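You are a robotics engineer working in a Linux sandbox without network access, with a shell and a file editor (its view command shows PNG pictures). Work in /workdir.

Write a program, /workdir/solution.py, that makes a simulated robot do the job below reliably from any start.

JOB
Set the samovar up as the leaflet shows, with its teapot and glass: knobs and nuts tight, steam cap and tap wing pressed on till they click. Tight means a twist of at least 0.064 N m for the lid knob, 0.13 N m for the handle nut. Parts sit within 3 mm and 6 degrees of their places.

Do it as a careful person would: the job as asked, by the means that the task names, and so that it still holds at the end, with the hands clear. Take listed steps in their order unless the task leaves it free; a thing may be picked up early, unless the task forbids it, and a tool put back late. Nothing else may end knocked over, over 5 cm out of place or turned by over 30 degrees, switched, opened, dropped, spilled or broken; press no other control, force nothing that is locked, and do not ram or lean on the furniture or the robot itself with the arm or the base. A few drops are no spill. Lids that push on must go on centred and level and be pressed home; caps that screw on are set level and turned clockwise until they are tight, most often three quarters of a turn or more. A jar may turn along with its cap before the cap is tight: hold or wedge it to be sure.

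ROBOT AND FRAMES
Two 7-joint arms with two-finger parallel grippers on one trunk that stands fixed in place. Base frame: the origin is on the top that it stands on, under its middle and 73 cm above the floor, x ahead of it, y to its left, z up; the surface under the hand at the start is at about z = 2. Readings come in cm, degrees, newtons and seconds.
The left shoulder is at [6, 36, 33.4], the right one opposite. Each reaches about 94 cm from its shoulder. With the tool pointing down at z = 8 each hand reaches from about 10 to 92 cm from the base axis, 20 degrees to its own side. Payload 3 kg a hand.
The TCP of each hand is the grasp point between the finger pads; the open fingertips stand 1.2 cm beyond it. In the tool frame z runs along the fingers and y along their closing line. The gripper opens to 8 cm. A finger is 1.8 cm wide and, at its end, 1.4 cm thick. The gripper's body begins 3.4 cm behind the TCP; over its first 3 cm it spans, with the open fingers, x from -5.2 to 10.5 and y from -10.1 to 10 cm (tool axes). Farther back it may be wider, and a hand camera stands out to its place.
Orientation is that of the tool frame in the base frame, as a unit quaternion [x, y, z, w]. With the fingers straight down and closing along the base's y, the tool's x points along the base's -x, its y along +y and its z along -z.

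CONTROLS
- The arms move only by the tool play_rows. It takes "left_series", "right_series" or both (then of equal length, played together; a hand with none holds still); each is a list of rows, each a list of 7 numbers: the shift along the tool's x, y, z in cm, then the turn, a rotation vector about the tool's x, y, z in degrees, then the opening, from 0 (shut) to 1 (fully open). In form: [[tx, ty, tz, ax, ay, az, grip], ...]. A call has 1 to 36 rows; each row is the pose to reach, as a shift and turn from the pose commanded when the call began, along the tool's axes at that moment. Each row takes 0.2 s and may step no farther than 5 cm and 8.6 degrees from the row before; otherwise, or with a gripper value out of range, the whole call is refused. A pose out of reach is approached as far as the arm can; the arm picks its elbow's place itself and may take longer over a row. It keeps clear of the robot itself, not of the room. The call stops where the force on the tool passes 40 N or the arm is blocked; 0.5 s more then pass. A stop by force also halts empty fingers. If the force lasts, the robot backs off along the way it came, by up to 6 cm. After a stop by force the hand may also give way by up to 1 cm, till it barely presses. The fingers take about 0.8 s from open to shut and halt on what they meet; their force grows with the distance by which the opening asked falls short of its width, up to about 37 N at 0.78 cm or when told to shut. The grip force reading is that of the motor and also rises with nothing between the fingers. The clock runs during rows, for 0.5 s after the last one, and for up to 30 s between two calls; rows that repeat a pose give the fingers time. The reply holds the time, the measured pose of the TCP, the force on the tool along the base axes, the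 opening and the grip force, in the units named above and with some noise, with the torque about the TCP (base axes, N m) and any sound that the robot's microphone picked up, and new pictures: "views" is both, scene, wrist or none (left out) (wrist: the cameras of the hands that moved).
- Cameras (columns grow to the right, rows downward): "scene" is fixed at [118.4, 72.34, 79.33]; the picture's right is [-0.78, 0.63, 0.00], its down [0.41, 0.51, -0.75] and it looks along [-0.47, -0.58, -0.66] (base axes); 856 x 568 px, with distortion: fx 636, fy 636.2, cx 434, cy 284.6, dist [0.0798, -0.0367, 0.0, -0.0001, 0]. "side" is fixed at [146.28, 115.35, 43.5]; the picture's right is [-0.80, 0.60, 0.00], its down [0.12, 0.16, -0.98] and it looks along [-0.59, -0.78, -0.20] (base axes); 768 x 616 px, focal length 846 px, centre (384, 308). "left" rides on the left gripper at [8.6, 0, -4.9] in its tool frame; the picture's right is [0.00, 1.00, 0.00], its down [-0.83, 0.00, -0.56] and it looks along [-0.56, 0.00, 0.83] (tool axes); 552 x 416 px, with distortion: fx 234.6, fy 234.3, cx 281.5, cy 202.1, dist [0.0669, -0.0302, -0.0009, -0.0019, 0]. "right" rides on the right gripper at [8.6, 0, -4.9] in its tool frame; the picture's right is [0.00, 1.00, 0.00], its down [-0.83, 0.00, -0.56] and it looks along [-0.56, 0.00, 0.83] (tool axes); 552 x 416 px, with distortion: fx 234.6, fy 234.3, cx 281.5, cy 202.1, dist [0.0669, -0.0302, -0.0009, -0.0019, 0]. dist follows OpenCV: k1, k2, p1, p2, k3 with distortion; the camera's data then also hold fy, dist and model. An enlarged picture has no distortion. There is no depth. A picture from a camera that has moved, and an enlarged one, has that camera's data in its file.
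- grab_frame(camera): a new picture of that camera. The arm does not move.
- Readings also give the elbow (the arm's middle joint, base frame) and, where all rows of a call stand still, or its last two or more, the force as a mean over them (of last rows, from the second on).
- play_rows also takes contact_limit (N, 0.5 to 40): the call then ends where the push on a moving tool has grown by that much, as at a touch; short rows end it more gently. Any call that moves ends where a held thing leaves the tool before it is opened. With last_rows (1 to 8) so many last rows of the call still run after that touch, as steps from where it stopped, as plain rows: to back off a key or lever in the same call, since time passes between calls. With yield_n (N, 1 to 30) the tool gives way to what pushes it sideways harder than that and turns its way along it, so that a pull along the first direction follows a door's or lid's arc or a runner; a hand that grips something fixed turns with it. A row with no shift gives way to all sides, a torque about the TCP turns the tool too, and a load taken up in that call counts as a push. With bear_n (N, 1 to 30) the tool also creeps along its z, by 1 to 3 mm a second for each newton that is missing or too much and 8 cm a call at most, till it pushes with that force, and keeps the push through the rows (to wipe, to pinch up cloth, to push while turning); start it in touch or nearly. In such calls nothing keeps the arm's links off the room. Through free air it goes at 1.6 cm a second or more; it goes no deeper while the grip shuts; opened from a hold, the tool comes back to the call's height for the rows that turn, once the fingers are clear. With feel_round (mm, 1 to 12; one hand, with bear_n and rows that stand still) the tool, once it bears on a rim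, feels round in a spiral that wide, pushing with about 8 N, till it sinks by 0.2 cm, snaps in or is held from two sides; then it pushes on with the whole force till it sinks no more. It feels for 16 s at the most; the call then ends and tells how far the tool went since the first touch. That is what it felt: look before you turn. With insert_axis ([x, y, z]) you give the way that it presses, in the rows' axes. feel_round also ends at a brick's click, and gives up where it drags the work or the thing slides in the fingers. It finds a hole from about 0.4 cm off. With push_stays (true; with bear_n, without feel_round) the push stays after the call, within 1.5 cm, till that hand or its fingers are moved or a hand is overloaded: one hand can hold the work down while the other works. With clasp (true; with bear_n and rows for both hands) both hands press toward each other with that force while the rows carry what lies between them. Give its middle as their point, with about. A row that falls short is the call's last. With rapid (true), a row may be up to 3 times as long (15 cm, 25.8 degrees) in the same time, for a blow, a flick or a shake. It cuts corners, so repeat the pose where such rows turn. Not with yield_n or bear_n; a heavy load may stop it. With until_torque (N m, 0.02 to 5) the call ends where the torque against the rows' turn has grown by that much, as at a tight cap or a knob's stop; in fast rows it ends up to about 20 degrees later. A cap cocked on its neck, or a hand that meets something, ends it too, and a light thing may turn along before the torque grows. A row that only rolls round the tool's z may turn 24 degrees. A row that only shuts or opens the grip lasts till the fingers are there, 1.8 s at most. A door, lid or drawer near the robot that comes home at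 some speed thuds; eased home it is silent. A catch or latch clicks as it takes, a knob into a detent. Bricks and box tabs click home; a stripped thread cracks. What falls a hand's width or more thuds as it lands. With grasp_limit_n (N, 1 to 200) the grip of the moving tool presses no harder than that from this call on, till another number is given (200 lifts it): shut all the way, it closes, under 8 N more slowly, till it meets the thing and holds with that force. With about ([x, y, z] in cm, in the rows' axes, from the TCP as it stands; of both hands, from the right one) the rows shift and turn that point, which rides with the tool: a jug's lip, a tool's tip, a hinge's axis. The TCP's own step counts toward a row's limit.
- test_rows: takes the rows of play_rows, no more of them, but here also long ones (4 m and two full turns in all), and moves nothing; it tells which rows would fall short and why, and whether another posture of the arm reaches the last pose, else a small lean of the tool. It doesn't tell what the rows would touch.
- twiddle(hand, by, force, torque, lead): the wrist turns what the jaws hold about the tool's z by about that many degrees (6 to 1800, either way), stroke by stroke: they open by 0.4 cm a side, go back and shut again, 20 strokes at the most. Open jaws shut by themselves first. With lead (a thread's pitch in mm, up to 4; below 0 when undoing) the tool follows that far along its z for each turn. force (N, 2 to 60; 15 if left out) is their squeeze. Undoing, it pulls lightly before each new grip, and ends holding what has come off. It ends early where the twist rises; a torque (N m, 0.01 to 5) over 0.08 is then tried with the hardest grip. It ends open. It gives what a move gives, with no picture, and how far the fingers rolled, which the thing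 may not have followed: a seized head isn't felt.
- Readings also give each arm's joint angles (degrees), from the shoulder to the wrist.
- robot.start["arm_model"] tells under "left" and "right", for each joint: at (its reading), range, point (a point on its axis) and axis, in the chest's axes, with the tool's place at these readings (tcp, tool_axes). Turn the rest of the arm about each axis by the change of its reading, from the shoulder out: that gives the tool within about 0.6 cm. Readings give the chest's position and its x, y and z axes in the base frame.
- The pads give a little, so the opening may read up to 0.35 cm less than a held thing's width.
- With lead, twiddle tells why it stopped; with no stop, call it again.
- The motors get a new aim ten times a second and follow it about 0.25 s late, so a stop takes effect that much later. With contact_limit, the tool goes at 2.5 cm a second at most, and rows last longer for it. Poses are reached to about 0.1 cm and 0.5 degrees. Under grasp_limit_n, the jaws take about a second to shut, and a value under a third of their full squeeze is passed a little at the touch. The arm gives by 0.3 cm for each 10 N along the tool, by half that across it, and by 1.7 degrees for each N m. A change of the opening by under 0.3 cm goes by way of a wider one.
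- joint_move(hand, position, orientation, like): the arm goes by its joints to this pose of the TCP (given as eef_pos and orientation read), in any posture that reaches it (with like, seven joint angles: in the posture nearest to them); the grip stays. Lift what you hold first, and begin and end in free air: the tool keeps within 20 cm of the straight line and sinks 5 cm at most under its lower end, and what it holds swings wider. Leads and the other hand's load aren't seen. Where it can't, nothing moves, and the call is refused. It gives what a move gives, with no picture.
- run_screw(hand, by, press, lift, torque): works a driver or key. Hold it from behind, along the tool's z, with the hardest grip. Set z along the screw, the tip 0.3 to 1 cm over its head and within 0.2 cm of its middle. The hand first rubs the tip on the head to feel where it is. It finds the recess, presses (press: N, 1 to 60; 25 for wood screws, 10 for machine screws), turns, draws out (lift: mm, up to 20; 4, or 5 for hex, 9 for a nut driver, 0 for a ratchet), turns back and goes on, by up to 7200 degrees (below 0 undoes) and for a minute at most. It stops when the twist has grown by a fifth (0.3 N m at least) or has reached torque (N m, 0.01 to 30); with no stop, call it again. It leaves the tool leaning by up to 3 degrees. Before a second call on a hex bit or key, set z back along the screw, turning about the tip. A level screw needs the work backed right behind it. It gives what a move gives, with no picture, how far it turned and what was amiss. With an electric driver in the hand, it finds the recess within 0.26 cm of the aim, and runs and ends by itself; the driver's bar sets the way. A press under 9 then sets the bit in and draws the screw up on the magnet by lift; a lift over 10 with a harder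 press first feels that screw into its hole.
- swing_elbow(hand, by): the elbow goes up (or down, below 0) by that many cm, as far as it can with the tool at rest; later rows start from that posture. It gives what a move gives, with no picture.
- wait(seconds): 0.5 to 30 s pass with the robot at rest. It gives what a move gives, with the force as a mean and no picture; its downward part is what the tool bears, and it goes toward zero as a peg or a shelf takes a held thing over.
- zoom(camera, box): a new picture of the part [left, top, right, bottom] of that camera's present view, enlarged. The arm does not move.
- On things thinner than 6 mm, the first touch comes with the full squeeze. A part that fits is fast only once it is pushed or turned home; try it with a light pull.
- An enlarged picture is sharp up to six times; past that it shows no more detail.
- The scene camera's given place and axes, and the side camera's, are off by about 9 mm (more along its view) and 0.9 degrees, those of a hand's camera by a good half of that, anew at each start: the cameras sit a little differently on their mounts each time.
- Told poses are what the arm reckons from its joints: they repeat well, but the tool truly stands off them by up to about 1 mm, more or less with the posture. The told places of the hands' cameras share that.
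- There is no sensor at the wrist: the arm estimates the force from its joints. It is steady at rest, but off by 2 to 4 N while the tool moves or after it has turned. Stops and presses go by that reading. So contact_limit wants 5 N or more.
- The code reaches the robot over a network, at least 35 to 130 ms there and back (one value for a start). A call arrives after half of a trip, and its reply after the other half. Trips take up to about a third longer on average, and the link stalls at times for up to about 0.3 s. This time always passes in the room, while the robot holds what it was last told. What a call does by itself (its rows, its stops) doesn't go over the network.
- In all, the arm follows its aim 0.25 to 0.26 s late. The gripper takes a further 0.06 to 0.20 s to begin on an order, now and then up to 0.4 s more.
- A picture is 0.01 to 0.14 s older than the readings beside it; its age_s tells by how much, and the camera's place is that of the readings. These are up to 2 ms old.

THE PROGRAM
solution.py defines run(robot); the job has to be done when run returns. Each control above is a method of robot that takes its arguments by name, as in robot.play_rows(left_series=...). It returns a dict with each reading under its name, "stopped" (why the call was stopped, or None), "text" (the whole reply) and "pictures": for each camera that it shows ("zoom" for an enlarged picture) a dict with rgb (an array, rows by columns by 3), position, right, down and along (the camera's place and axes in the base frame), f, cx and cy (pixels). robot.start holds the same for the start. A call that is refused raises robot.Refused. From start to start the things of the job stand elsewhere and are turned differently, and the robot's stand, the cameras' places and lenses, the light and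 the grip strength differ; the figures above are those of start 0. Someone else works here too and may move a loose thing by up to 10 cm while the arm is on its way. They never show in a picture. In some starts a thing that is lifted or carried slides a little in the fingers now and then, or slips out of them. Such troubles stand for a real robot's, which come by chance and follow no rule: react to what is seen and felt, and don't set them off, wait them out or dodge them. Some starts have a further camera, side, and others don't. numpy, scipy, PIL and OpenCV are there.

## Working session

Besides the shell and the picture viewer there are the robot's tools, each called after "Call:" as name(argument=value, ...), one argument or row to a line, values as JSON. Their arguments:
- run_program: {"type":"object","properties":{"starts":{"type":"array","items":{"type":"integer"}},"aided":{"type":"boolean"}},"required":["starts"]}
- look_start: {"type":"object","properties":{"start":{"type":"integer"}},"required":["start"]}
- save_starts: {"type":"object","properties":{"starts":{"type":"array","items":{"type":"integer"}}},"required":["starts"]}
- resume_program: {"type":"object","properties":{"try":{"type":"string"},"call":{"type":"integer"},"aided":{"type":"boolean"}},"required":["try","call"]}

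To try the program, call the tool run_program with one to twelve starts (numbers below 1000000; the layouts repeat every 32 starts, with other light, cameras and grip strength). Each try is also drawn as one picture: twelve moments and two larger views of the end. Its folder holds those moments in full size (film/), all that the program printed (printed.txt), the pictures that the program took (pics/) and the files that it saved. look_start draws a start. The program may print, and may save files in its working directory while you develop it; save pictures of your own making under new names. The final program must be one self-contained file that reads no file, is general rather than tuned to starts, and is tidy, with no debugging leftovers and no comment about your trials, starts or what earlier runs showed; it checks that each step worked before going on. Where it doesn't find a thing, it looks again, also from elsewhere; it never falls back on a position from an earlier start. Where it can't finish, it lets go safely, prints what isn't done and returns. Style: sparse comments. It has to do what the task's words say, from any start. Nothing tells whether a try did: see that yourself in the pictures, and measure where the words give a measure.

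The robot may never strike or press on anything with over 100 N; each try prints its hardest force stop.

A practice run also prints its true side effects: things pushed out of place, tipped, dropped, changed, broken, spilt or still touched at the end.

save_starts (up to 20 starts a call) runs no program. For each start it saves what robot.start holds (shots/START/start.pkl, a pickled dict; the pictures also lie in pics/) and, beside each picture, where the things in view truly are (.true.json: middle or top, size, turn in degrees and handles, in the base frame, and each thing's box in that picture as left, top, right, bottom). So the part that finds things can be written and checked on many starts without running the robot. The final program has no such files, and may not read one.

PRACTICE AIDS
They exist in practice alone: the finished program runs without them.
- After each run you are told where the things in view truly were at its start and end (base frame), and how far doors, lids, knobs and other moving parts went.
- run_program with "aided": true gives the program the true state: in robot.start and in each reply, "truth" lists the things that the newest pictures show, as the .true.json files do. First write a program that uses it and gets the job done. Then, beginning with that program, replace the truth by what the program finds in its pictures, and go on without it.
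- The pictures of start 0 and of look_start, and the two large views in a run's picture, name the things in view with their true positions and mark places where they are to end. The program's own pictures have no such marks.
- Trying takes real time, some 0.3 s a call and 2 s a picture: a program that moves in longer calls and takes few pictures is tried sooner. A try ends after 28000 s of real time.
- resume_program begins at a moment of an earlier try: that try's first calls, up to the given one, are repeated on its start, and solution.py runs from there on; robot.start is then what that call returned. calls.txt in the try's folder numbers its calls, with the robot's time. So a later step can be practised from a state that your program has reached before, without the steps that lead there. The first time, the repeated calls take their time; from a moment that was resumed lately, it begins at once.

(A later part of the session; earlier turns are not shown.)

Call:
run_program(
  starts=[20001,21193,22375,23552,24739,25924,27112,28298,29486,30673,31866,33055],
)

```text
start 20001: the program ran to its end; ended at 1309 s after 691 calls; force stops 0; side effects: none; picture: runs/042_start20001/film.png
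truly, at the start (base frame, cm): samovar body middle [67.0, -4.7, 10.4], turned 90.0 degrees; fire tube middle [70.9, -47.2, 9.5], turned -76.0 degrees; samovar lid middle [59.3, -25.0, 4.2], turned -4.0 degrees; handle grip middle [82.2, -44.1, 4.8], turned 171.0 degrees; handle grip middle [84.9, -2.8, 4.0], turned 15.0 degrees; samovar crown middle [57.0, 14.8, 4.5], turned -126.0 degrees; tap spindle middle [78.4, 16.9, 4.9], turned -15.0 degrees; small teapot middle [54.0, 26.7, 6.3], turned 166.0 degrees; tea strainer middle [65.4, 22.4, 5.0], turned -89.0 degrees; small teapot lid middle [77.3, 44.2, 3.6], turned -89.0 degrees; glass holder middle [82.3, 27.8, 4.6], turned -96.0 degrees; waisted tea glass middle [73.6, 24.6, 6.4], turned -75.0 degrees; lid knob middle [78.0, -19.8, 3.2], turned -39.0 degrees; handle nut middle [80.9, -50.1, 2.9], turned -69.0 degrees; lid knob middle [50.4, -3.6, 3.2], turned -132.0 degrees; handle nut middle [60.4, -43.1, 3.7], turned -120.0 degrees
truly, at the end (base frame, cm): samovar body middle [64.2, -5.0, 10.4], turned 96.0 degrees; fire tube middle [59.3, -5.5, 15.3], turned -70.0 degrees; samovar lid middle [59.3, -5.5, 19.2], turned 97.0 degrees; handle grip middle [60.4, -15.6, 15.8], turned 130.0 degrees; handle grip middle [58.1, 4.6, 15.8], turned -179.0 degrees; samovar crown middle [59.3, -5.5, 23.3], turned -119.0 degrees; tap spindle middle [69.2, -4.4, 11.8], turned 71.0 degrees; small teapot middle [59.3, -5.5, 28.1], turned 95.0 degrees; tea strainer middle [59.4, -5.4, 29.8], turned -83.0 degrees; small teapot lid middle [59.4, -5.4, 32.9], turned -93.0 degrees; glass holder middle [72.4, 2.7, 4.4], turned 96.0 degrees; waisted tea glass middle [72.6, 1.6, 6.7], turned -59.0 degrees; lid knob middle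 [59.9, -10.0, 20.2], turned -39.0 degrees; handle nut middle [58.1, 4.6, 18.7], turned 19.0 degrees; lid knob middle [58.8, -0.9, 20.2], turned -25.0 degrees; handle nut middle [60.3, -15.7, 18.7], turned -149.0 degrees
The samovar is set up.

start 21193: the program ran to its end; ended at 1367 s after 598 calls; force stops 3, the hardest at 40 N; side effects: none; picture: runs/042_start21193/film.png
truly, at the start (base frame, cm): samovar body middle [68.3, 8.6, 10.4], turned -180.0 degrees; fire tube middle [72.5, -44.1, 3.9], turned 180.0 degrees; samovar lid middle [52.9, -24.0, 4.1], turned 103.0 degrees; handle grip middle [84.7, -14.7, 4.8], turned -180.0 degrees; handle grip middle [77.1, -7.9, 4.0], turned 19.0 degrees; samovar crown middle [49.0, 5.7, 3.9], turned 131.0 degrees; tap spindle middle [48.0, 35.9, 4.1], turned 37.0 degrees; small teapot middle [61.1, 39.3, 6.3], turned 180.0 degrees; tea strainer middle [50.4, 18.5, 4.2], turned 37.0 degrees; small teapot lid middle [75.9, 36.8, 4.4], turned 167.0 degrees; glass holder middle [85.5, 29.5, 4.6], turned 64.0 degrees; waisted tea glass middle [85.5, 47.4, 5.6], turned 71.0 degrees; lid knob middle [77.6, -29.3, 4.0], turned -10.0 degrees; handle nut middle [69.6, -17.1, 3.7], turned 49.0 degrees; lid knob middle [63.5, -8.9, 3.2], turned -23.0 degrees; handle nut middle [49.3, -11.8, 2.9], turned 108.0 degrees
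truly, at the end (base frame, cm): samovar body middle [68.4, 8.6, 10.4], turned -180.0 degrees; fire tube middle [68.4, 3.6, 15.3], turned 177.0 degrees; samovar lid middle [68.4, 3.6, 19.2], turned 91.0 degrees; handle grip middle [84.7, -14.7, 4.8], turned -180.0 degrees; handle grip middle [60.1, -28.6, 4.8], turned -91.0 degrees; samovar crown middle [49.0, 5.7, 3.9], turned 131.0 degrees; tap spindle middle [48.0, 35.9, 4.1], turned 37.0 degrees; small teapot middle [61.1, 39.3, 6.3], turned 180.0 degrees; tea strainer middle [50.4, 18.5, 4.2], turned 37.0 degrees; small teapot lid middle [75.9, 36.8, 4.4], turned 167.0 degrees; glass holder middle [85.5, 29.5, 4.6], turned 64.0 degrees; waisted tea glass middle [85.5, 47.4, 5.6], turned 71.0 degrees; lid knob middle [77.6, -29.3, 4.0], turned -10.0 degrees; handle nut middle [69.6, -17.1, 3.7], turned 48.0 degrees; lid knob middle [63.5, -8.9, 3.2], turned -23.0 degrees; handle nut middle [49.3, -11.8, 2.9], turned 108.0 degrees
Stopped: the cap could not be fitted. Not done: cap, knob, knob, grip, grip, nut, nut, spindle, wing, crown, teapot, strainer, potlid, holder, glass.

start 22375: the program ran to its end; ended at 1296 s after 675 calls; force stops 0; side effects: none; picture: runs/042_start22375/film.png
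truly, at the start (base frame, cm): samovar body middle [56.6, 2.5, 10.4], turned -85.0 degrees; fire tube middle [66.8, -33.3, 10.3], turned 37.0 degrees; samovar lid middle [52.7, -18.2, 3.9], turned 4.0 degrees; handle grip middle [74.3, -12.1, 4.0], turned -7.0 degrees; handle grip middle [83.9, -44.9, 4.0], turned 141.0 degrees; samovar crown middle [52.6, 24.2, 4.5], turned -49.0 degrees; tap spindle middle [79.9, 43.2, 4.1], turned 56.0 degrees; small teapot middle [55.8, 35.8, 6.3], turned -21.0 degrees; tea strainer middle [68.3, 46.7, 4.2], turned 10.0 degrees; small teapot lid middle [77.0, 15.2, 3.6], turned -11.0 degrees; glass holder middle [85.4, 8.8, 3.8], turned -92.0 degrees; waisted tea glass middle [71.9, 31.3, 6.4], turned -72.0 degrees; lid knob middle [57.8, -32.6, 4.0], turned 51.0 degrees; handle nut middle [74.7, -46.5, 2.9], turned -75.0 degrees; lid knob middle [75.4, -18.7, 4.0], turned 45.0 degrees; handle nut middle [87.5, -37.6, 2.9], turned 102.0 degrees
truly, at the end (base frame, cm): samovar body middle [56.6, 2.5, 10.4], turned -85.0 degrees; fire tube middle [61.7, 3.0, 15.3], turned 33.0 degrees; samovar lid middle [61.6, 2.9, 19.2], turned -84.0 degrees; handle grip middle [60.6, 13.1, 15.8], turned 57.0 degrees; handle grip middle [62.5, -7.2, 15.8], turned -103.0 degrees; samovar crown middle [61.6, 3.0, 23.3], turned -51.0 degrees; tap spindle middle [51.6, 2.0, 11.8], turned 91.0 degrees; small teapot middle [61.7, 3.0, 28.1], turned -85.0 degrees; tea strainer middle [61.7, 2.9, 29.8], turned 15.0 degrees; small teapot lid middle [61.7, 2.9, 32.9], turned -16.0 degrees; glass holder middle [48.3, -5.1, 4.4], turned -85.0 degrees; waisted tea glass middle [48.2, -4.1, 6.7], turned -87.0 degrees; lid knob middle [61.1, 7.5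, 20.2], turned 157.0 degrees; handle nut middle [60.6, 13.1, 18.7], turned -89.0 degrees; lid knob middle [62.0, -1.6, 20.2], turned 52.0 degrees; handle nut middle [62.5, -7.2, 18.7], turned -110.0 degrees
the nut is not where it was; looking again
The samovar is set up.

start 23552: the program ran to its end; ended at 1232 s after 661 calls; force stops 0; side effects: none; picture: runs/042_start23552/film.png
truly, at the start (base frame, cm): samovar body middle [56.9, 7.1, 10.4], turned 84.0 degrees; fire tube middle [67.2, -39.7, 9.5], turned 12.0 degrees; samovar lid middle [58.8, -25.2, 4.2], turned 107.0 degrees; handle grip middle [73.2, -17.0, 4.8], turned 94.0 degrees; handle grip middle [49.9, -11.7, 4.0], turned -42.0 degrees; samovar crown middle [83.1, 28.4, 4.7], turned -75.0 degrees; tap spindle middle [73.9, 5.6, 4.1], turned 99.0 degrees; small teapot middle [61.9, 43.0, 6.3], turned 2.0 degrees; tea strainer middle [46.7, 30.9, 4.2], turned -178.0 degrees; small teapot lid middle [81.2, 16.9, 3.6], turned -163.0 degrees; glass holder middle [85.7, 41.0, 4.6], turned 4.0 degrees; waisted tea glass middle [73.9, 35.2, 6.4], turned -166.0 degrees; lid knob middle [83.4, -9.5, 3.2], turned -57.0 degrees; handle nut middle [85.9, -38.5, 2.9], turned 165.0 degrees; lid knob middle [82.4, -28.0, 4.0], turned 68.0 degrees; handle nut middle [78.3, -2.3, 2.9], turned -45.0 degrees
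truly, at the end (base frame, cm): samovar body middle [56.9, 7.1, 10.4], turned 84.0 degrees; fire tube middle [51.9, 7.6, 15.3], turned 16.0 degrees; samovar lid middle [52.0, 7.6, 19.2], turned 84.0 degrees; handle grip middle [50.8, -2.5, 15.8], turned 56.0 degrees; handle grip middle [53.1, 17.8, 15.8], turned 62.0 degrees; samovar crown middle [51.8, 7.5, 23.3], turned -68.0 degrees; tap spindle middle [61.8, 6.5, 11.8], turned 112.0 degrees; small teapot middle [51.8, 7.4, 28.1], turned 85.0 degrees; tea strainer middle [51.8, 7.4, 29.8], turned 176.0 degrees; small teapot lid middle [51.7, 7.5, 32.9], turned -160.0 degrees; glass holder middle [66.7, 12.9, 4.4], turned 84.0 degrees; waisted tea glass middle [66.7, 11.8, 6.7], turned -172.0 degrees; lid knob middle [52.5, 12.2, 20.2], turned -35.0 degrees; handle nut middle [53.0, 17.8, 18.7], turned -155.0 degrees; lid knob middle [51.5, 3.0, 20.2], turned 143.0 degrees; handle nut middle [50.8, -2.5, 18.7], turned -20.0 degrees
the strainer is not where it was; looking again
The samovar is set up.

start 24739: the program ran to its end; ended at 1185 s after 640 calls; force stops 0; side effects: none; picture: runs/042_start24739/film.png
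truly, at the start (base frame, cm): samovar body middle [66.8, 4.4, 10.4], turned 90.0 degrees; fire tube middle [81.5, -33.5, 10.3], turned -167.0 degrees; samovar lid middle [56.3, -22.7, 4.2], turned -43.0 degrees; handle grip middle [87.3, -20.4, 3.0], turned -81.0 degrees; handle grip middle [78.5, -26.1, 4.8], turned 46.0 degrees; samovar crown middle [46.9, 27.5, 3.9], turned -80.0 degrees; tap spindle middle [50.0, 12.5, 4.1], turned -120.0 degrees; small teapot middle [61.1, 39.3, 6.3], turned 180.0 degrees; tea strainer middle [79.5, 32.7, 5.0], turned 55.0 degrees; small teapot lid middle [84.5, 18.3, 3.6], turned -5.0 degrees; glass holder middle [74.4, 54.5, 3.8], turned 31.0 degrees; waisted tea glass middle [80.2, 43.1, 6.4], turned -76.0 degrees; lid knob middle [81.5, -17.0, 4.0], turned 116.0 degrees; handle nut middle [71.6, -26.5, 3.7], turned 125.0 degrees; lid knob middle [86.5, -0.4, 3.2], turned -11.0 degrees; handle nut middle [74.9, -41.1, 2.9], turned 45.0 degrees
truly, at the end (base frame, cm): samovar body middle [66.8, 4.4, 10.4], turned 90.0 degrees; fire tube middle [61.7, 4.4, 15.3], turned -167.0 degrees; samovar lid middle [61.7, 4.4, 19.2], turned 90.0 degrees; handle grip middle [61.9, 14.6, 15.8], turned 107.0 degrees; handle grip middle [61.8, -5.8, 15.8], turned 36.0 degrees; samovar crown middle [61.8, 4.4, 23.3], turned -81.0 degrees; tap spindle middle [71.8, 4.3, 11.8], turned 169.0 degrees; small teapot middle [61.7, 4.3, 28.1], turned 90.0 degrees; tea strainer middle [61.7, 4.3, 29.8], turned 55.0 degrees; small teapot lid middle [61.6, 4.4, 32.9], turned -6.0 degrees; glass holder middle [75.8, 11.1, 4.4], turned 89.0 degrees; waisted tea glass middle [75.9, 10.1, 6.7], turned -96.0 degrees; lid knob middle [61.7, -0.2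, 20.2], turned -150.0 degrees; handle nut middle [61.8, -5.8, 18.7], turned 73.0 degrees; lid knob middle [61.7, 9.0, 20.2], turned 104.0 degrees; handle nut middle [61.8, 14.6, 18.7], turned -5.0 degrees
The samovar is set up.

start 25924: the program ran to its end; ended at 1279 s after 666 calls; force stops 0; side effects: none; picture: runs/042_start25924/film.png
truly, at the start (base frame, cm): samovar body middle [65.9, -4.0, 10.4], turned -91.0 degrees; fire tube middle [48.7, -14.8, 9.5], turned -75.0 degrees; samovar lid middle [54.0, -25.9, 4.2], turned 6.0 degrees; handle grip middle [63.4, -18.7, 4.8], turned 81.0 degrees; handle grip middle [55.7, -35.1, 4.8], turned 116.0 degrees; samovar crown middle [49.8, 18.2, 3.9], turned 68.0 degrees; tap spindle middle [68.9, 45.1, 4.1], turned -51.0 degrees; small teapot middle [61.1, 34.3, 6.3], turned 180.0 degrees; tea strainer middle [77.9, 22.5, 5.0], turned -142.0 degrees; small teapot lid middle [82.5, 13.1, 3.6], turned -1.0 degrees; glass holder middle [83.2, 32.6, 4.6], turned -152.0 degrees; waisted tea glass middle [75.0, 34.3, 6.4], turned -107.0 degrees; lid knob middle [65.9, -41.2, 3.2], turned -55.0 degrees; handle nut middle [84.1, -16.9, 2.9], turned 177.0 degrees; lid knob middle [84.6, -24.5, 4.0], turned 82.0 degrees; handle nut middle [86.1, -5.5, 2.9], turned 107.0 degrees
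truly, at the end (base frame, cm): samovar body middle [64.0, -0.8, 10.4], turned -106.0 degrees; fire tube middle [68.8, -2.2, 15.3], turned -91.0 degrees; samovar lid middle [68.7, -2.3, 19.2], turned -106.0 degrees; handle grip middle [66.0, -11.9, 15.8], turned -35.0 degrees; handle grip middle [71.7, 7.5, 15.8], turned 126.0 degrees; samovar crown middle [68.9, -2.3, 23.3], turned 72.0 degrees; tap spindle middle [59.2, 0.5, 11.8], turned -137.0 degrees; small teapot middle [68.8, -2.3, 28.1], turned -107.0 degrees; tea strainer middle [68.9, -2.3, 29.8], turned -138.0 degrees; small teapot lid middle [68.8, -2.3, 32.9], turned 2.0 degrees; glass holder middle [53.5, -4.8, 4.4], turned -107.0 degrees; waisted tea glass middle [53.8, -3.8, 6.7], turned -112.0 degrees; lid knob middle [70.0, 2.2, 20.2], turned -60.0 degrees; handle nut middle [71.7, 7.6, 18.7], turned -165.0 degrees; lid knob middle [67.4, -6.7, 20.2], turned 68.0 degrees; handle nut middle [66.0, -12.0, 18.7], turned -136.0 degrees
The samovar is set up.

start 27112: the program ran to its end; ended at 1378 s after 706 calls; force stops 0; side effects: none; picture: runs/042_start27112/film.png
truly, at the start (base frame, cm): samovar body middle [70.4, 1.8, 10.4], turned -180.0 degrees; fire tube middle [75.8, -47.3, 9.5], turned -10.0 degrees; samovar lid middle [67.1, -27.5, 4.2], turned -8.0 degrees; handle grip middle [50.5, -12.4, 4.0], turned -26.0 degrees; handle grip middle [58.1, -36.5, 4.8], turned -78.0 degrees; samovar crown middle [49.7, -3.1, 3.9], turned -66.0 degrees; tap spindle middle [86.9, 33.8, 4.1], turned 103.0 degrees; small teapot middle [58.7, 33.4, 6.3], turned 164.0 degrees; tea strainer middle [66.5, 23.3, 5.0], turned -90.0 degrees; small teapot lid middle [73.5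, 29.5, 4.4], turned -90.0 degrees; glass holder middle [73.0, 49.4, 3.8], turned -169.0 degrees; waisted tea glass middle [56.8, 20.9, 6.4], turned 169.0 degrees; lid knob middle [72.8, -14.3, 3.2], turned -112.0 degrees; handle nut middle [87.9, -27.1, 2.9], turned -54.0 degrees; lid knob middle [86.3, -12.5, 3.2], turned 57.0 degrees; handle nut middle [82.9, -30.6, 3.7], turned 104.0 degrees
truly, at the end (base frame, cm): samovar body middle [66.7, 0.3, 10.4], turned -166.0 degrees; fire tube middle [68.0, -4.5, 15.3], turned 34.0 degrees; samovar lid middle [68.0, -4.5, 19.2], turned -165.0 degrees; handle grip middle [77.8, -2.1, 15.8], turned -13.0 degrees; handle grip middle [58.1, -7.0, 15.8], turned -41.0 degrees; samovar crown middle [67.9, -4.5, 23.3], turned -63.0 degrees; tap spindle middle [65.6, 5.1, 11.8], turned -4.0 degrees; small teapot middle [68.0, -4.5, 28.1], turned -166.0 degrees; tea strainer middle [68.0, -4.5, 29.8], turned -86.0 degrees; small teapot lid middle [67.9, -4.5, 32.9], turned -86.0 degrees; glass holder middle [58.0, 7.4, 4.4], turned -166.0 degrees; waisted tea glass middle [59.1, 7.7, 6.7], turned 173.0 degrees; lid knob middle [72.4, -3.3, 20.2], turned -57.0 degrees; handle nut middle [58.0, -7.0, 18.7], turned -78.0 degrees; lid knob middle [63.5, -5.6, 20.2], turned -172.0 degrees; handle nut middle [77.8, -2.1, 18.7], turned 51.0 degrees
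the grip is not where it was; looking again
The samovar is set up.

start 28298: the program ran to its end; ended at 1796 s after 897 calls; force stops 0; side effects: none; picture: runs/042_start28298/film.png
truly, at the start (base frame, cm): samovar body middle [67.5, 6.0, 10.4], turned -91.0 degrees; fire tube middle [66.5, -43.4, 3.9], turned 178.0 degrees; samovar lid middle [53.3, -19.9, 4.2], turned 64.0 degrees; handle grip middle [86.9, -6.3, 4.0], turned -166.0 degrees; handle grip middle [79.9, -13.4, 4.8], turned 15.0 degrees; samovar crown middle [48.9, 35.4, 3.9], turned -4.0 degrees; tap spindle middle [48.7, 15.4, 4.1], turned 122.0 degrees; small teapot middle [61.1, 39.3, 6.3], turned -180.0 degrees; tea strainer middle [66.6, 18.7, 4.2], turned 160.0 degrees; small teapot lid middle [75.3, 38.6, 4.4], turned 27.0 degrees; glass holder middle [85.7, 44.5, 4.6], turned 136.0 degrees; waisted tea glass middle [66.1, 31.1, 6.4], turned -171.0 degrees; lid knob middle [54.3, -7.9, 3.2], turned -10.0 degrees; handle nut middle [84.0, -33.2, 3.7], turned -37.0 degrees; lid knob middle [87.9, -25.2, 3.2], turned -67.0 degrees; handle nut middle [87.6, 4.4, 2.9], turned 138.0 degrees
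truly, at the end (base frame, cm): samovar body middle [62.0, 0.3, 10.4], turned -78.0 degrees; fire tube middle [67.0, 1.3, 15.3], turned -46.0 degrees; samovar lid middle [67.0, 1.4, 19.2], turned -78.0 degrees; handle grip middle [69.0, -8.6, 15.8], turned -92.0 degrees; handle grip middle [64.9, 11.3, 15.8], turned -105.0 degrees; samovar crown middle [67.0, 1.2, 23.3], turned -2.0 degrees; tap spindle middle [57.1, -0.7, 11.8], turned -125.0 degrees; small teapot middle [67.1, 1.3, 28.1], turned -78.0 degrees; tea strainer middle [67.2, 1.2, 29.8], turned 83.0 degrees; small teapot lid middle [67.1, 1.2, 32.9], turned 29.0 degrees; glass holder middle [54.7, -8.2, 4.4], turned -79.0 degrees; waisted tea glass middle [54.5, -7.3, 6.7], turned -169.0 degrees; lid knob middle [66.1, 5.9, 20.2], turned 4.0 degrees; handle nut middle [64.8, 11.3, 18.7], turned 45.0 degrees; lid knob middle [68.0, -3.1, 20.2], turned 38.0 degrees; handle nut middle [69.1, -8.6, 18.7], turned 119.0 degrees
Not done: sliding the samovar back.

start 29486: the program ran to its end; ended at 1267 s after 665 calls; force stops 0; side effects: none; picture: runs/042_start29486/film.png
truly, at the start (base frame, cm): samovar body middle [66.7, 0.7, 10.4], turned 88.0 degrees; fire tube middle [78.4, -20.6, 10.3], turned 15.0 degrees; samovar lid middle [58.5, -20.9, 4.2], turned 89.0 degrees; handle grip middle [57.1, -30.8, 4.8], turned -39.0 degrees; handle grip middle [66.9, -23.2, 4.8], turned 8.0 degrees; samovar crown middle [48.2, 23.8, 3.9], turned 165.0 degrees; tap spindle middle [68.5, 54.9, 4.1], turned 153.0 degrees; small teapot middle [54.1, 36.9, 6.3], turned 15.0 degrees; tea strainer middle [85.0, 31.6, 5.0], turned -25.0 degrees; small teapot lid middle [62.4, 19.0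, 3.6], turned 77.0 degrees; glass holder middle [74.2, 33.0, 4.6], turned 115.0 degrees; waisted tea glass middle [80.6, 24.4, 6.4], turned 5.0 degrees; lid knob middle [50.1, -6.5, 3.2], turned -11.0 degrees; handle nut middle [71.7, -23.4, 3.7], turned -9.0 degrees; lid knob middle [50.3, 12.4, 3.2], turned 101.0 degrees; handle nut middle [84.7, -7.0, 2.9], turned 62.0 degrees
truly, at the end (base frame, cm): samovar body middle [66.7, 0.7, 10.4], turned 88.0 degrees; fire tube middle [61.6, 0.9, 15.3], turned 12.0 degrees; samovar lid middle [61.6, 0.9, 19.2], turned 88.0 degrees; handle grip middle [62.1, 11.1, 15.8], turned 86.0 degrees; handle grip middle [61.3, -9.3, 15.8], turned -15.0 degrees; samovar crown middle [61.5, 0.8, 23.3], turned 160.0 degrees; tap spindle middle [71.7, 0.5, 11.8], turned 151.0 degrees; small teapot middle [61.6, 0.7, 28.1], turned 88.0 degrees; tea strainer middle [61.6, 0.8, 29.8], turned -27.0 degrees; small teapot lid middle [61.6, 0.8, 32.9], turned 75.0 degrees; glass holder middle [76.0, 7.1, 4.4], turned 87.0 degrees; waisted tea glass middle [76.0, 6.0, 6.7], turned -7.0 degrees; lid knob middle [61.7, 5.5, 20.2], turned 25.0 degrees; handle nut middle [61.3, -9.3, 18.7], turned -11.0 degrees; lid knob middle [61.5, -3.7, 20.2], turned 56.0 degrees; handle nut middle [62.1, 11.0, 18.7], turned 152.0 degrees
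the crown is not where it was; looking again
The samovar is set up.

start 30673: the program ran to its end; ended at 1450 s after 773 calls; force stops 0; side effects: none; picture: runs/042_start30673/film.png
truly, at the start (base frame, cm): samovar body middle [67.0, 5.3, 10.4], turned 90.0 degrees; fire tube middle [84.9, -30.4, 10.3], turned -69.0 degrees; samovar lid middle [53.3, -16.4, 4.0], turned -32.0 degrees; handle grip middle [75.7, -10.0, 3.0], turned 1.0 degrees; handle grip middle [86.1, -7.0, 4.0], turned 49.0 degrees; samovar crown middle [54.7, 21.7, 4.3], turned 38.0 degrees; tap spindle middle [47.2, 41.3, 4.1], turned -106.0 degrees; small teapot middle [61.8, 38.9, 6.3], turned 178.0 degrees; tea strainer middle [83.2, 30.0, 5.0], turned -73.0 degrees; small teapot lid middle [65.1, 28.0, 4.4], turned -7.0 degrees; glass holder middle [84.5, 45.5, 4.0], turned 123.0 degrees; waisted tea glass middle [72.2, 46.3, 5.6], turned -71.0 degrees; lid knob middle [77.2, -31.2, 4.0], turned 53.0 degrees; handle nut middle [82.0, -14.1, 3.7], turned -143.0 degrees; lid knob middle [76.6, -42.2, 3.2], turned 65.0 degrees; handle nut middle [88.7, -22.5, 2.9], turned -50.0 degrees
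truly, at the end (base frame, cm): samovar body middle [67.0, 5.3, 10.4], turned 90.0 degrees; fire tube middle [62.0, 5.3, 15.3], turned -70.0 degrees; samovar lid middle [62.1, 5.3, 19.2], turned 91.0 degrees; handle grip middle [62.0, 15.5, 15.8], turned 160.0 degrees; handle grip middle [62.0, -5.0, 15.8], turned 108.0 degrees; samovar crown middle [62.0, 5.3, 23.3], turned 35.0 degrees; tap spindle middle [72.0, 5.2, 11.8], turned -133.0 degrees; small teapot middle [61.9, 5.2, 28.1], turned 91.0 degrees; tea strainer middle [62.0, 5.2, 29.8], turned -73.0 degrees; small teapot lid middle [62.0, 5.3, 32.9], turned -10.0 degrees; glass holder middle [76.0, 12.1, 4.4], turned 89.0 degrees; waisted tea glass middle [76.1, 11.1, 6.7], turned -31.0 degrees; lid knob middle [62.2, 0.7, 20.2], turned 45.0 degrees; handle nut middle [62.0, -4.9, 18.7], turned -4.0 degrees; lid knob middle [62.0, 9.9, 20.2], turned -81.0 degrees; handle nut middle [62.0, 15.5, 18.7], turned -103.0 degrees
the knob is not where it was; looking again
the grip has shifted in the fingers; looking again
the grip slipped out of the fingers; looking again
the teapot slipped out of the fingers; looking again
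The samovar is set up.

start 31866: the program ran to its end; ended at 1190 s after 624 calls; force stops 0; side effects: none; picture: runs/042_start31866/film.png
truly, at the start (base frame, cm): samovar body middle [67.0, 5.3, 10.4], turned 90.0 degrees; fire tube middle [67.2, -30.0, 10.3], turned 170.0 degrees; samovar lid middle [52.8, -13.8, 3.9], turned 96.0 degrees; handle grip middle [72.3, -33.1, 4.8], turned -85.0 degrees; handle grip middle [64.1, -24.2, 4.8], turned 156.0 degrees; samovar crown middle [67.0, 23.2, 4.6], turned -31.0 degrees; tap spindle middle [77.2, 49.3, 4.1], turned -170.0 degrees; small teapot middle [61.1, 39.3, 6.3], turned 180.0 degrees; tea strainer middle [85.4, 7.5, 4.2], turned -166.0 degrees; small teapot lid middle [84.4, 21.9, 3.6], turned -75.0 degrees; glass holder middle [69.6, 52.4, 3.8], turned -48.0 degrees; waisted tea glass middle [75.5, 37.3, 6.4], turned 117.0 degrees; lid knob middle [60.5, -33.3, 4.0], turned -68.0 degrees; handle nut middle [87.5, -37.6, 2.9], turned -82.0 degrees; lid knob middle [64.4, -9.4, 3.2], turned -66.0 degrees; handle nut middle [86.9, -4.2, 2.9], turned -24.0 degrees
truly, at the end (base frame, cm): samovar body middle [67.0, 5.3, 10.4], turned 90.0 degrees; fire tube middle [62.0, 5.3, 15.3], turned 170.0 degrees; samovar lid middle [62.0, 5.3, 19.2], turned 90.0 degrees; handle grip middle [62.0, 15.5, 15.8], turned 55.0 degrees; handle grip middle [62.0, -4.8, 15.8], turned -3.0 degrees; samovar crown middle [62.1, 5.4, 23.3], turned -33.0 degrees; tap spindle middle [72.0, 5.3, 11.8], turned 180.0 degrees; small teapot middle [62.1, 5.3, 28.1], turned 89.0 degrees; tea strainer middle [62.2, 5.2, 29.8], turned -117.0 degrees; small teapot lid middle [62.1, 5.3, 32.9],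 turned -75.0 degrees; glass holder middle [76.0, 12.1, 4.4], turned 90.0 degrees; waisted tea glass middle [76.1, 11.1, 6.7], turned 127.0 degrees; lid knob middle [62.0, 0.7, 20.2], turned -68.0 degrees; handle nut middle [62.0, -4.9, 18.7], turned -139.0 degrees; lid knob middle [62.0, 9.9, 20.2], turned -56.0 degrees; handle nut middle [62.0, 15.5, 18.7], turned -142.0 degrees
The samovar is set up.

start 33055: the program ran to its end; ended at 1191 s after 602 calls; force stops 0; side effects: none; picture: runs/042_start33055/film.png
truly, at the start (base frame, cm): samovar body middle [61.8, 4.1, 10.4], turned -89.0 degrees; fire tube middle [76.1, -28.5, 10.3], turned 41.0 degrees; samovar lid middle [53.0, -27.2, 4.1], turned 113.0 degrees; handle grip middle [67.3, -23.6, 4.8], turned -165.0 degrees; handle grip middle [82.8, -8.9, 4.0], turned 131.0 degrees; samovar crown middle [52.3, 28.3, 4.5], turned 93.0 degrees; tap spindle middle [68.3, 52.8, 4.1], turned 126.0 degrees; small teapot middle [61.1, 39.3, 6.3], turned -180.0 degrees; tea strainer middle [82.7, 11.6, 4.2], turned 89.0 degrees; small teapot lid middle [76.6, 30.6, 4.4], turned 20.0 degrees; glass holder middle [87.1, 35.5, 4.2], turned 100.0 degrees; waisted tea glass middle [82.9, 19.4, 5.6], turned 130.0 degrees; lid knob middle [63.7, -30.9, 4.0], turned 23.0 degrees; handle nut middle [69.4, -39.1, 2.9], turned -168.0 degrees; lid knob middle [88.5, -25.9, 3.2], turned -69.0 degrees; handle nut middle [83.8, -29.4, 3.7], turned -115.0 degrees
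truly, at the end (base frame, cm): samovar body middle [61.8, 4.0, 10.4], turned -89.0 degrees; fire tube middle [66.8, 4.0, 15.3], turned 41.0 degrees; samovar lid middle [66.7, 4.1, 19.2], turned -88.0 degrees; handle grip middle [66.7, 14.3, 15.8], turned -115.0 degrees; handle grip middle [66.9, -6.2, 15.8], turned 131.0 degrees; samovar crown middle [66.8, 4.0, 23.3], turned 93.0 degrees; tap spindle middle [56.8, 3.9, 11.8], turned -44.0 degrees; small teapot middle [66.8, 4.0, 28.1], turned -90.0 degrees; tea strainer middle [66.8, 3.9, 29.8], turned 130.0 degrees; small teapot lid middle [66.9, 3.9, 32.9], turned 20.0 degrees; glass holder middle [52.9, -2.9, 4.4], turned -90.0 degrees; waisted tea glass middle [52.9, -1.9, 6.7], turned 81.0 degrees; lid knob middle [66.6, 8.7, 20.2], turned 36.0 degrees; handle nut middle [66.9, -6.1, 18.7], turned -167.0 degrees; lid knob middle [66.9, -0.5, 20.2], turned -57.0 degrees; handle nut middle [66.7, 14.3, 18.7], turned 146.0 degrees
The samovar is set up.
```

```bash
cd /workdir; ls; ls runs | tail -15; cmp solution.py dev/final_042.py && echo same; wc -l solution.py src/*; ls runs/042_start21193 | head; cat runs/042_start21193/printed.txt | head -30
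```

```text
__pycache__
dev
pics
runs
shots
solution.py
src
src_bak027
src_bak038
start0
v
041_start15373
041_start16402
041_start6151
042_start20001
042_start21193
042_start22375
042_start23552
042_start24739
042_start25924
042_start27112
042_start28298
042_start29486
042_start30673
042_start31866
042_start33055
same
  2167 solution.py
   102 src/a_head.py
   180 src/b_shapes.py
    95 src/c_parts.py
    83 src/d_kin.py
   154 src/e_vision.py
   177 src/f_arm.py
   200 src/g_scene.py
   259 src/h_plan.py
   247 src/i_find.py
   171 src/j_cell.py
   511 src/k_job.py
  4346 total
calls.txt
film
film.png
pics
printed.txt
solution.py
Stopped: the cap could not be fitted. Not done: cap, knob, knob, grip, grip, nut, nut, spindle, wing, crown, teapot, strainer, potlid, holder, glass.
```

```bash
cd /workdir; wc -l runs/042_start21193/calls.txt; cut -c1-200 runs/042_start21193/calls.txt | tail -130; ls runs/042_start21193/pics | wc -l
```

```text
598 runs/042_start21193/calls.txt
469 1002.8 s zoom
470 1004.2 s play_rows
471 1006.6 s play_rows
472 1007.8 s play_rows
473 1009.0 s play_rows
474 1012.0 s play_rows
475 1015.9 s play_rows
476 1019.7 s play_rows
477 1021.8 s play_rows
478 1023.4 s play_rows
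479 1024.8 s play_rows
480 1024.9 s zoom
481 1027.2 s play_rows
482 1027.3 s zoom
483 1060.3 s play_rows
484 1061.5 s joint_move
485 1062.7 s joint_move
486 1063.9 s play_rows
487 1068.5 s play_rows
488 1069.8 s joint_move
489 1071.0 s play_rows
490 1071.1 s zoom
491 1073.0 s play_rows
492 1073.1 s zoom
493 1074.5 s play_rows
494 1077.1 s play_rows
495 1078.1 s play_rows
496 1079.3 s play_rows
497 1082.2 s play_rows
498 1086.0 s play_rows
499 1089.9 s play_rows
500 1091.3 s play_rows
501 1093.0 s play_rows
502 1093.0 s zoom
503 1095.0 s play_rows
504 1095.1 s zoom
505 1129.3 s play_rows
506 1129.4 s zoom
507 1131.0 s play_rows
508 1132.1 s joint_move
509 1133.3 s play_rows
510 1133.5 s zoom
511 1134.9 s play_rows
512 1137.3 s play_rows
513 1138.5 s play_rows
514 1139.7 s play_rows
515 1142.7 s play_rows
516 1146.5 s play_rows
517 1150.3 s play_rows
518 1152.1 s play_rows
519 1153.7 s play_rows
520 1155.1 s play_rows
521 1155.3 s zoom
522 1157.6 s play_rows
523 1157.7 s zoom
524 1192.0 s play_rows
525 1193.5 s play_rows
526 1194.6 s joint_move
527 1195.7 s joint_move
528 1199.9 s play_rows
529 1200.0 s zoom
530 1201.8 s play_rows
531 1201.9 s zoom
532 1203.3 s play_rows
533 1205.9 s play_rows
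534 1206.9 s play_rows
535 1208.1 s play_rows
536 1210.9 s play_rows
537 1214.7 s play_rows
538 1218.5 s play_rows
539 1220.0 s play_rows
540 1221.5 s play_rows
541 1222.8 s play_rows
542 1222.9 s zoom
543 1224.8 s play_rows
544 1224.9 s zoom
545 1249.0 s play_rows
546 1250.4 s joint_move
547 1256.0 s play_rows
548 1256.1 s zoom
549 1258.1 s play_rows
550 1258.4 s zoom
551 1259.8 s play_rows
552 1262.2 s play_rows
553 1263.3 s play_rows
554 1264.5 s play_rows
555 1267.4 s play_rows
556 1271.2 s play_rows
557 1274.9 s play_rows
558 1276.4 s play_rows
559 1278.0 s play_rows
560 1279.2 s play_rows
561 1279.3 s zoom
562 1281.4 s play_rows
563 1281.5 s zoom
564 1311.5 s play_rows
565 1312.8 s joint_move
566 1314.0 s play_rows
567 1318.7 s play_rows
568 1319.9 s joint_move
569 1321.1 s joint_move
570 1322.3 s play_rows
571 1322.4 s zoom
572 1324.2 s play_rows
573 1324.3 s zoom
574 1325.8 s play_rows
575 1328.3 s play_rows
576 1329.5 s play_rows
577 1331.3 s play_rows
578 1331.6 s zoom
579 1334.0 s play_rows
580 1334.1 s zoom
581 1336.2 s play_rows
582 1336.3 s zoom
583 1336.5 s zoom
584 1337.7 s play_rows
585 1338.9 s play_rows
586 1341.5 s play_rows
587 1344.4 s play_rows
588 1348.3 s play_rows
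589 1352.1 s play_rows
590 1354.0 s play_rows
591 1355.6 s play_rows
592 1357.0 s play_rows
593 1357.1 s zoom
594 1359.0 s play_rows
595 1359.1 s zoom
596 1360.8 s play_rows
597 1362.3 s joint_move
598 1366.7 s play_rows
310
```

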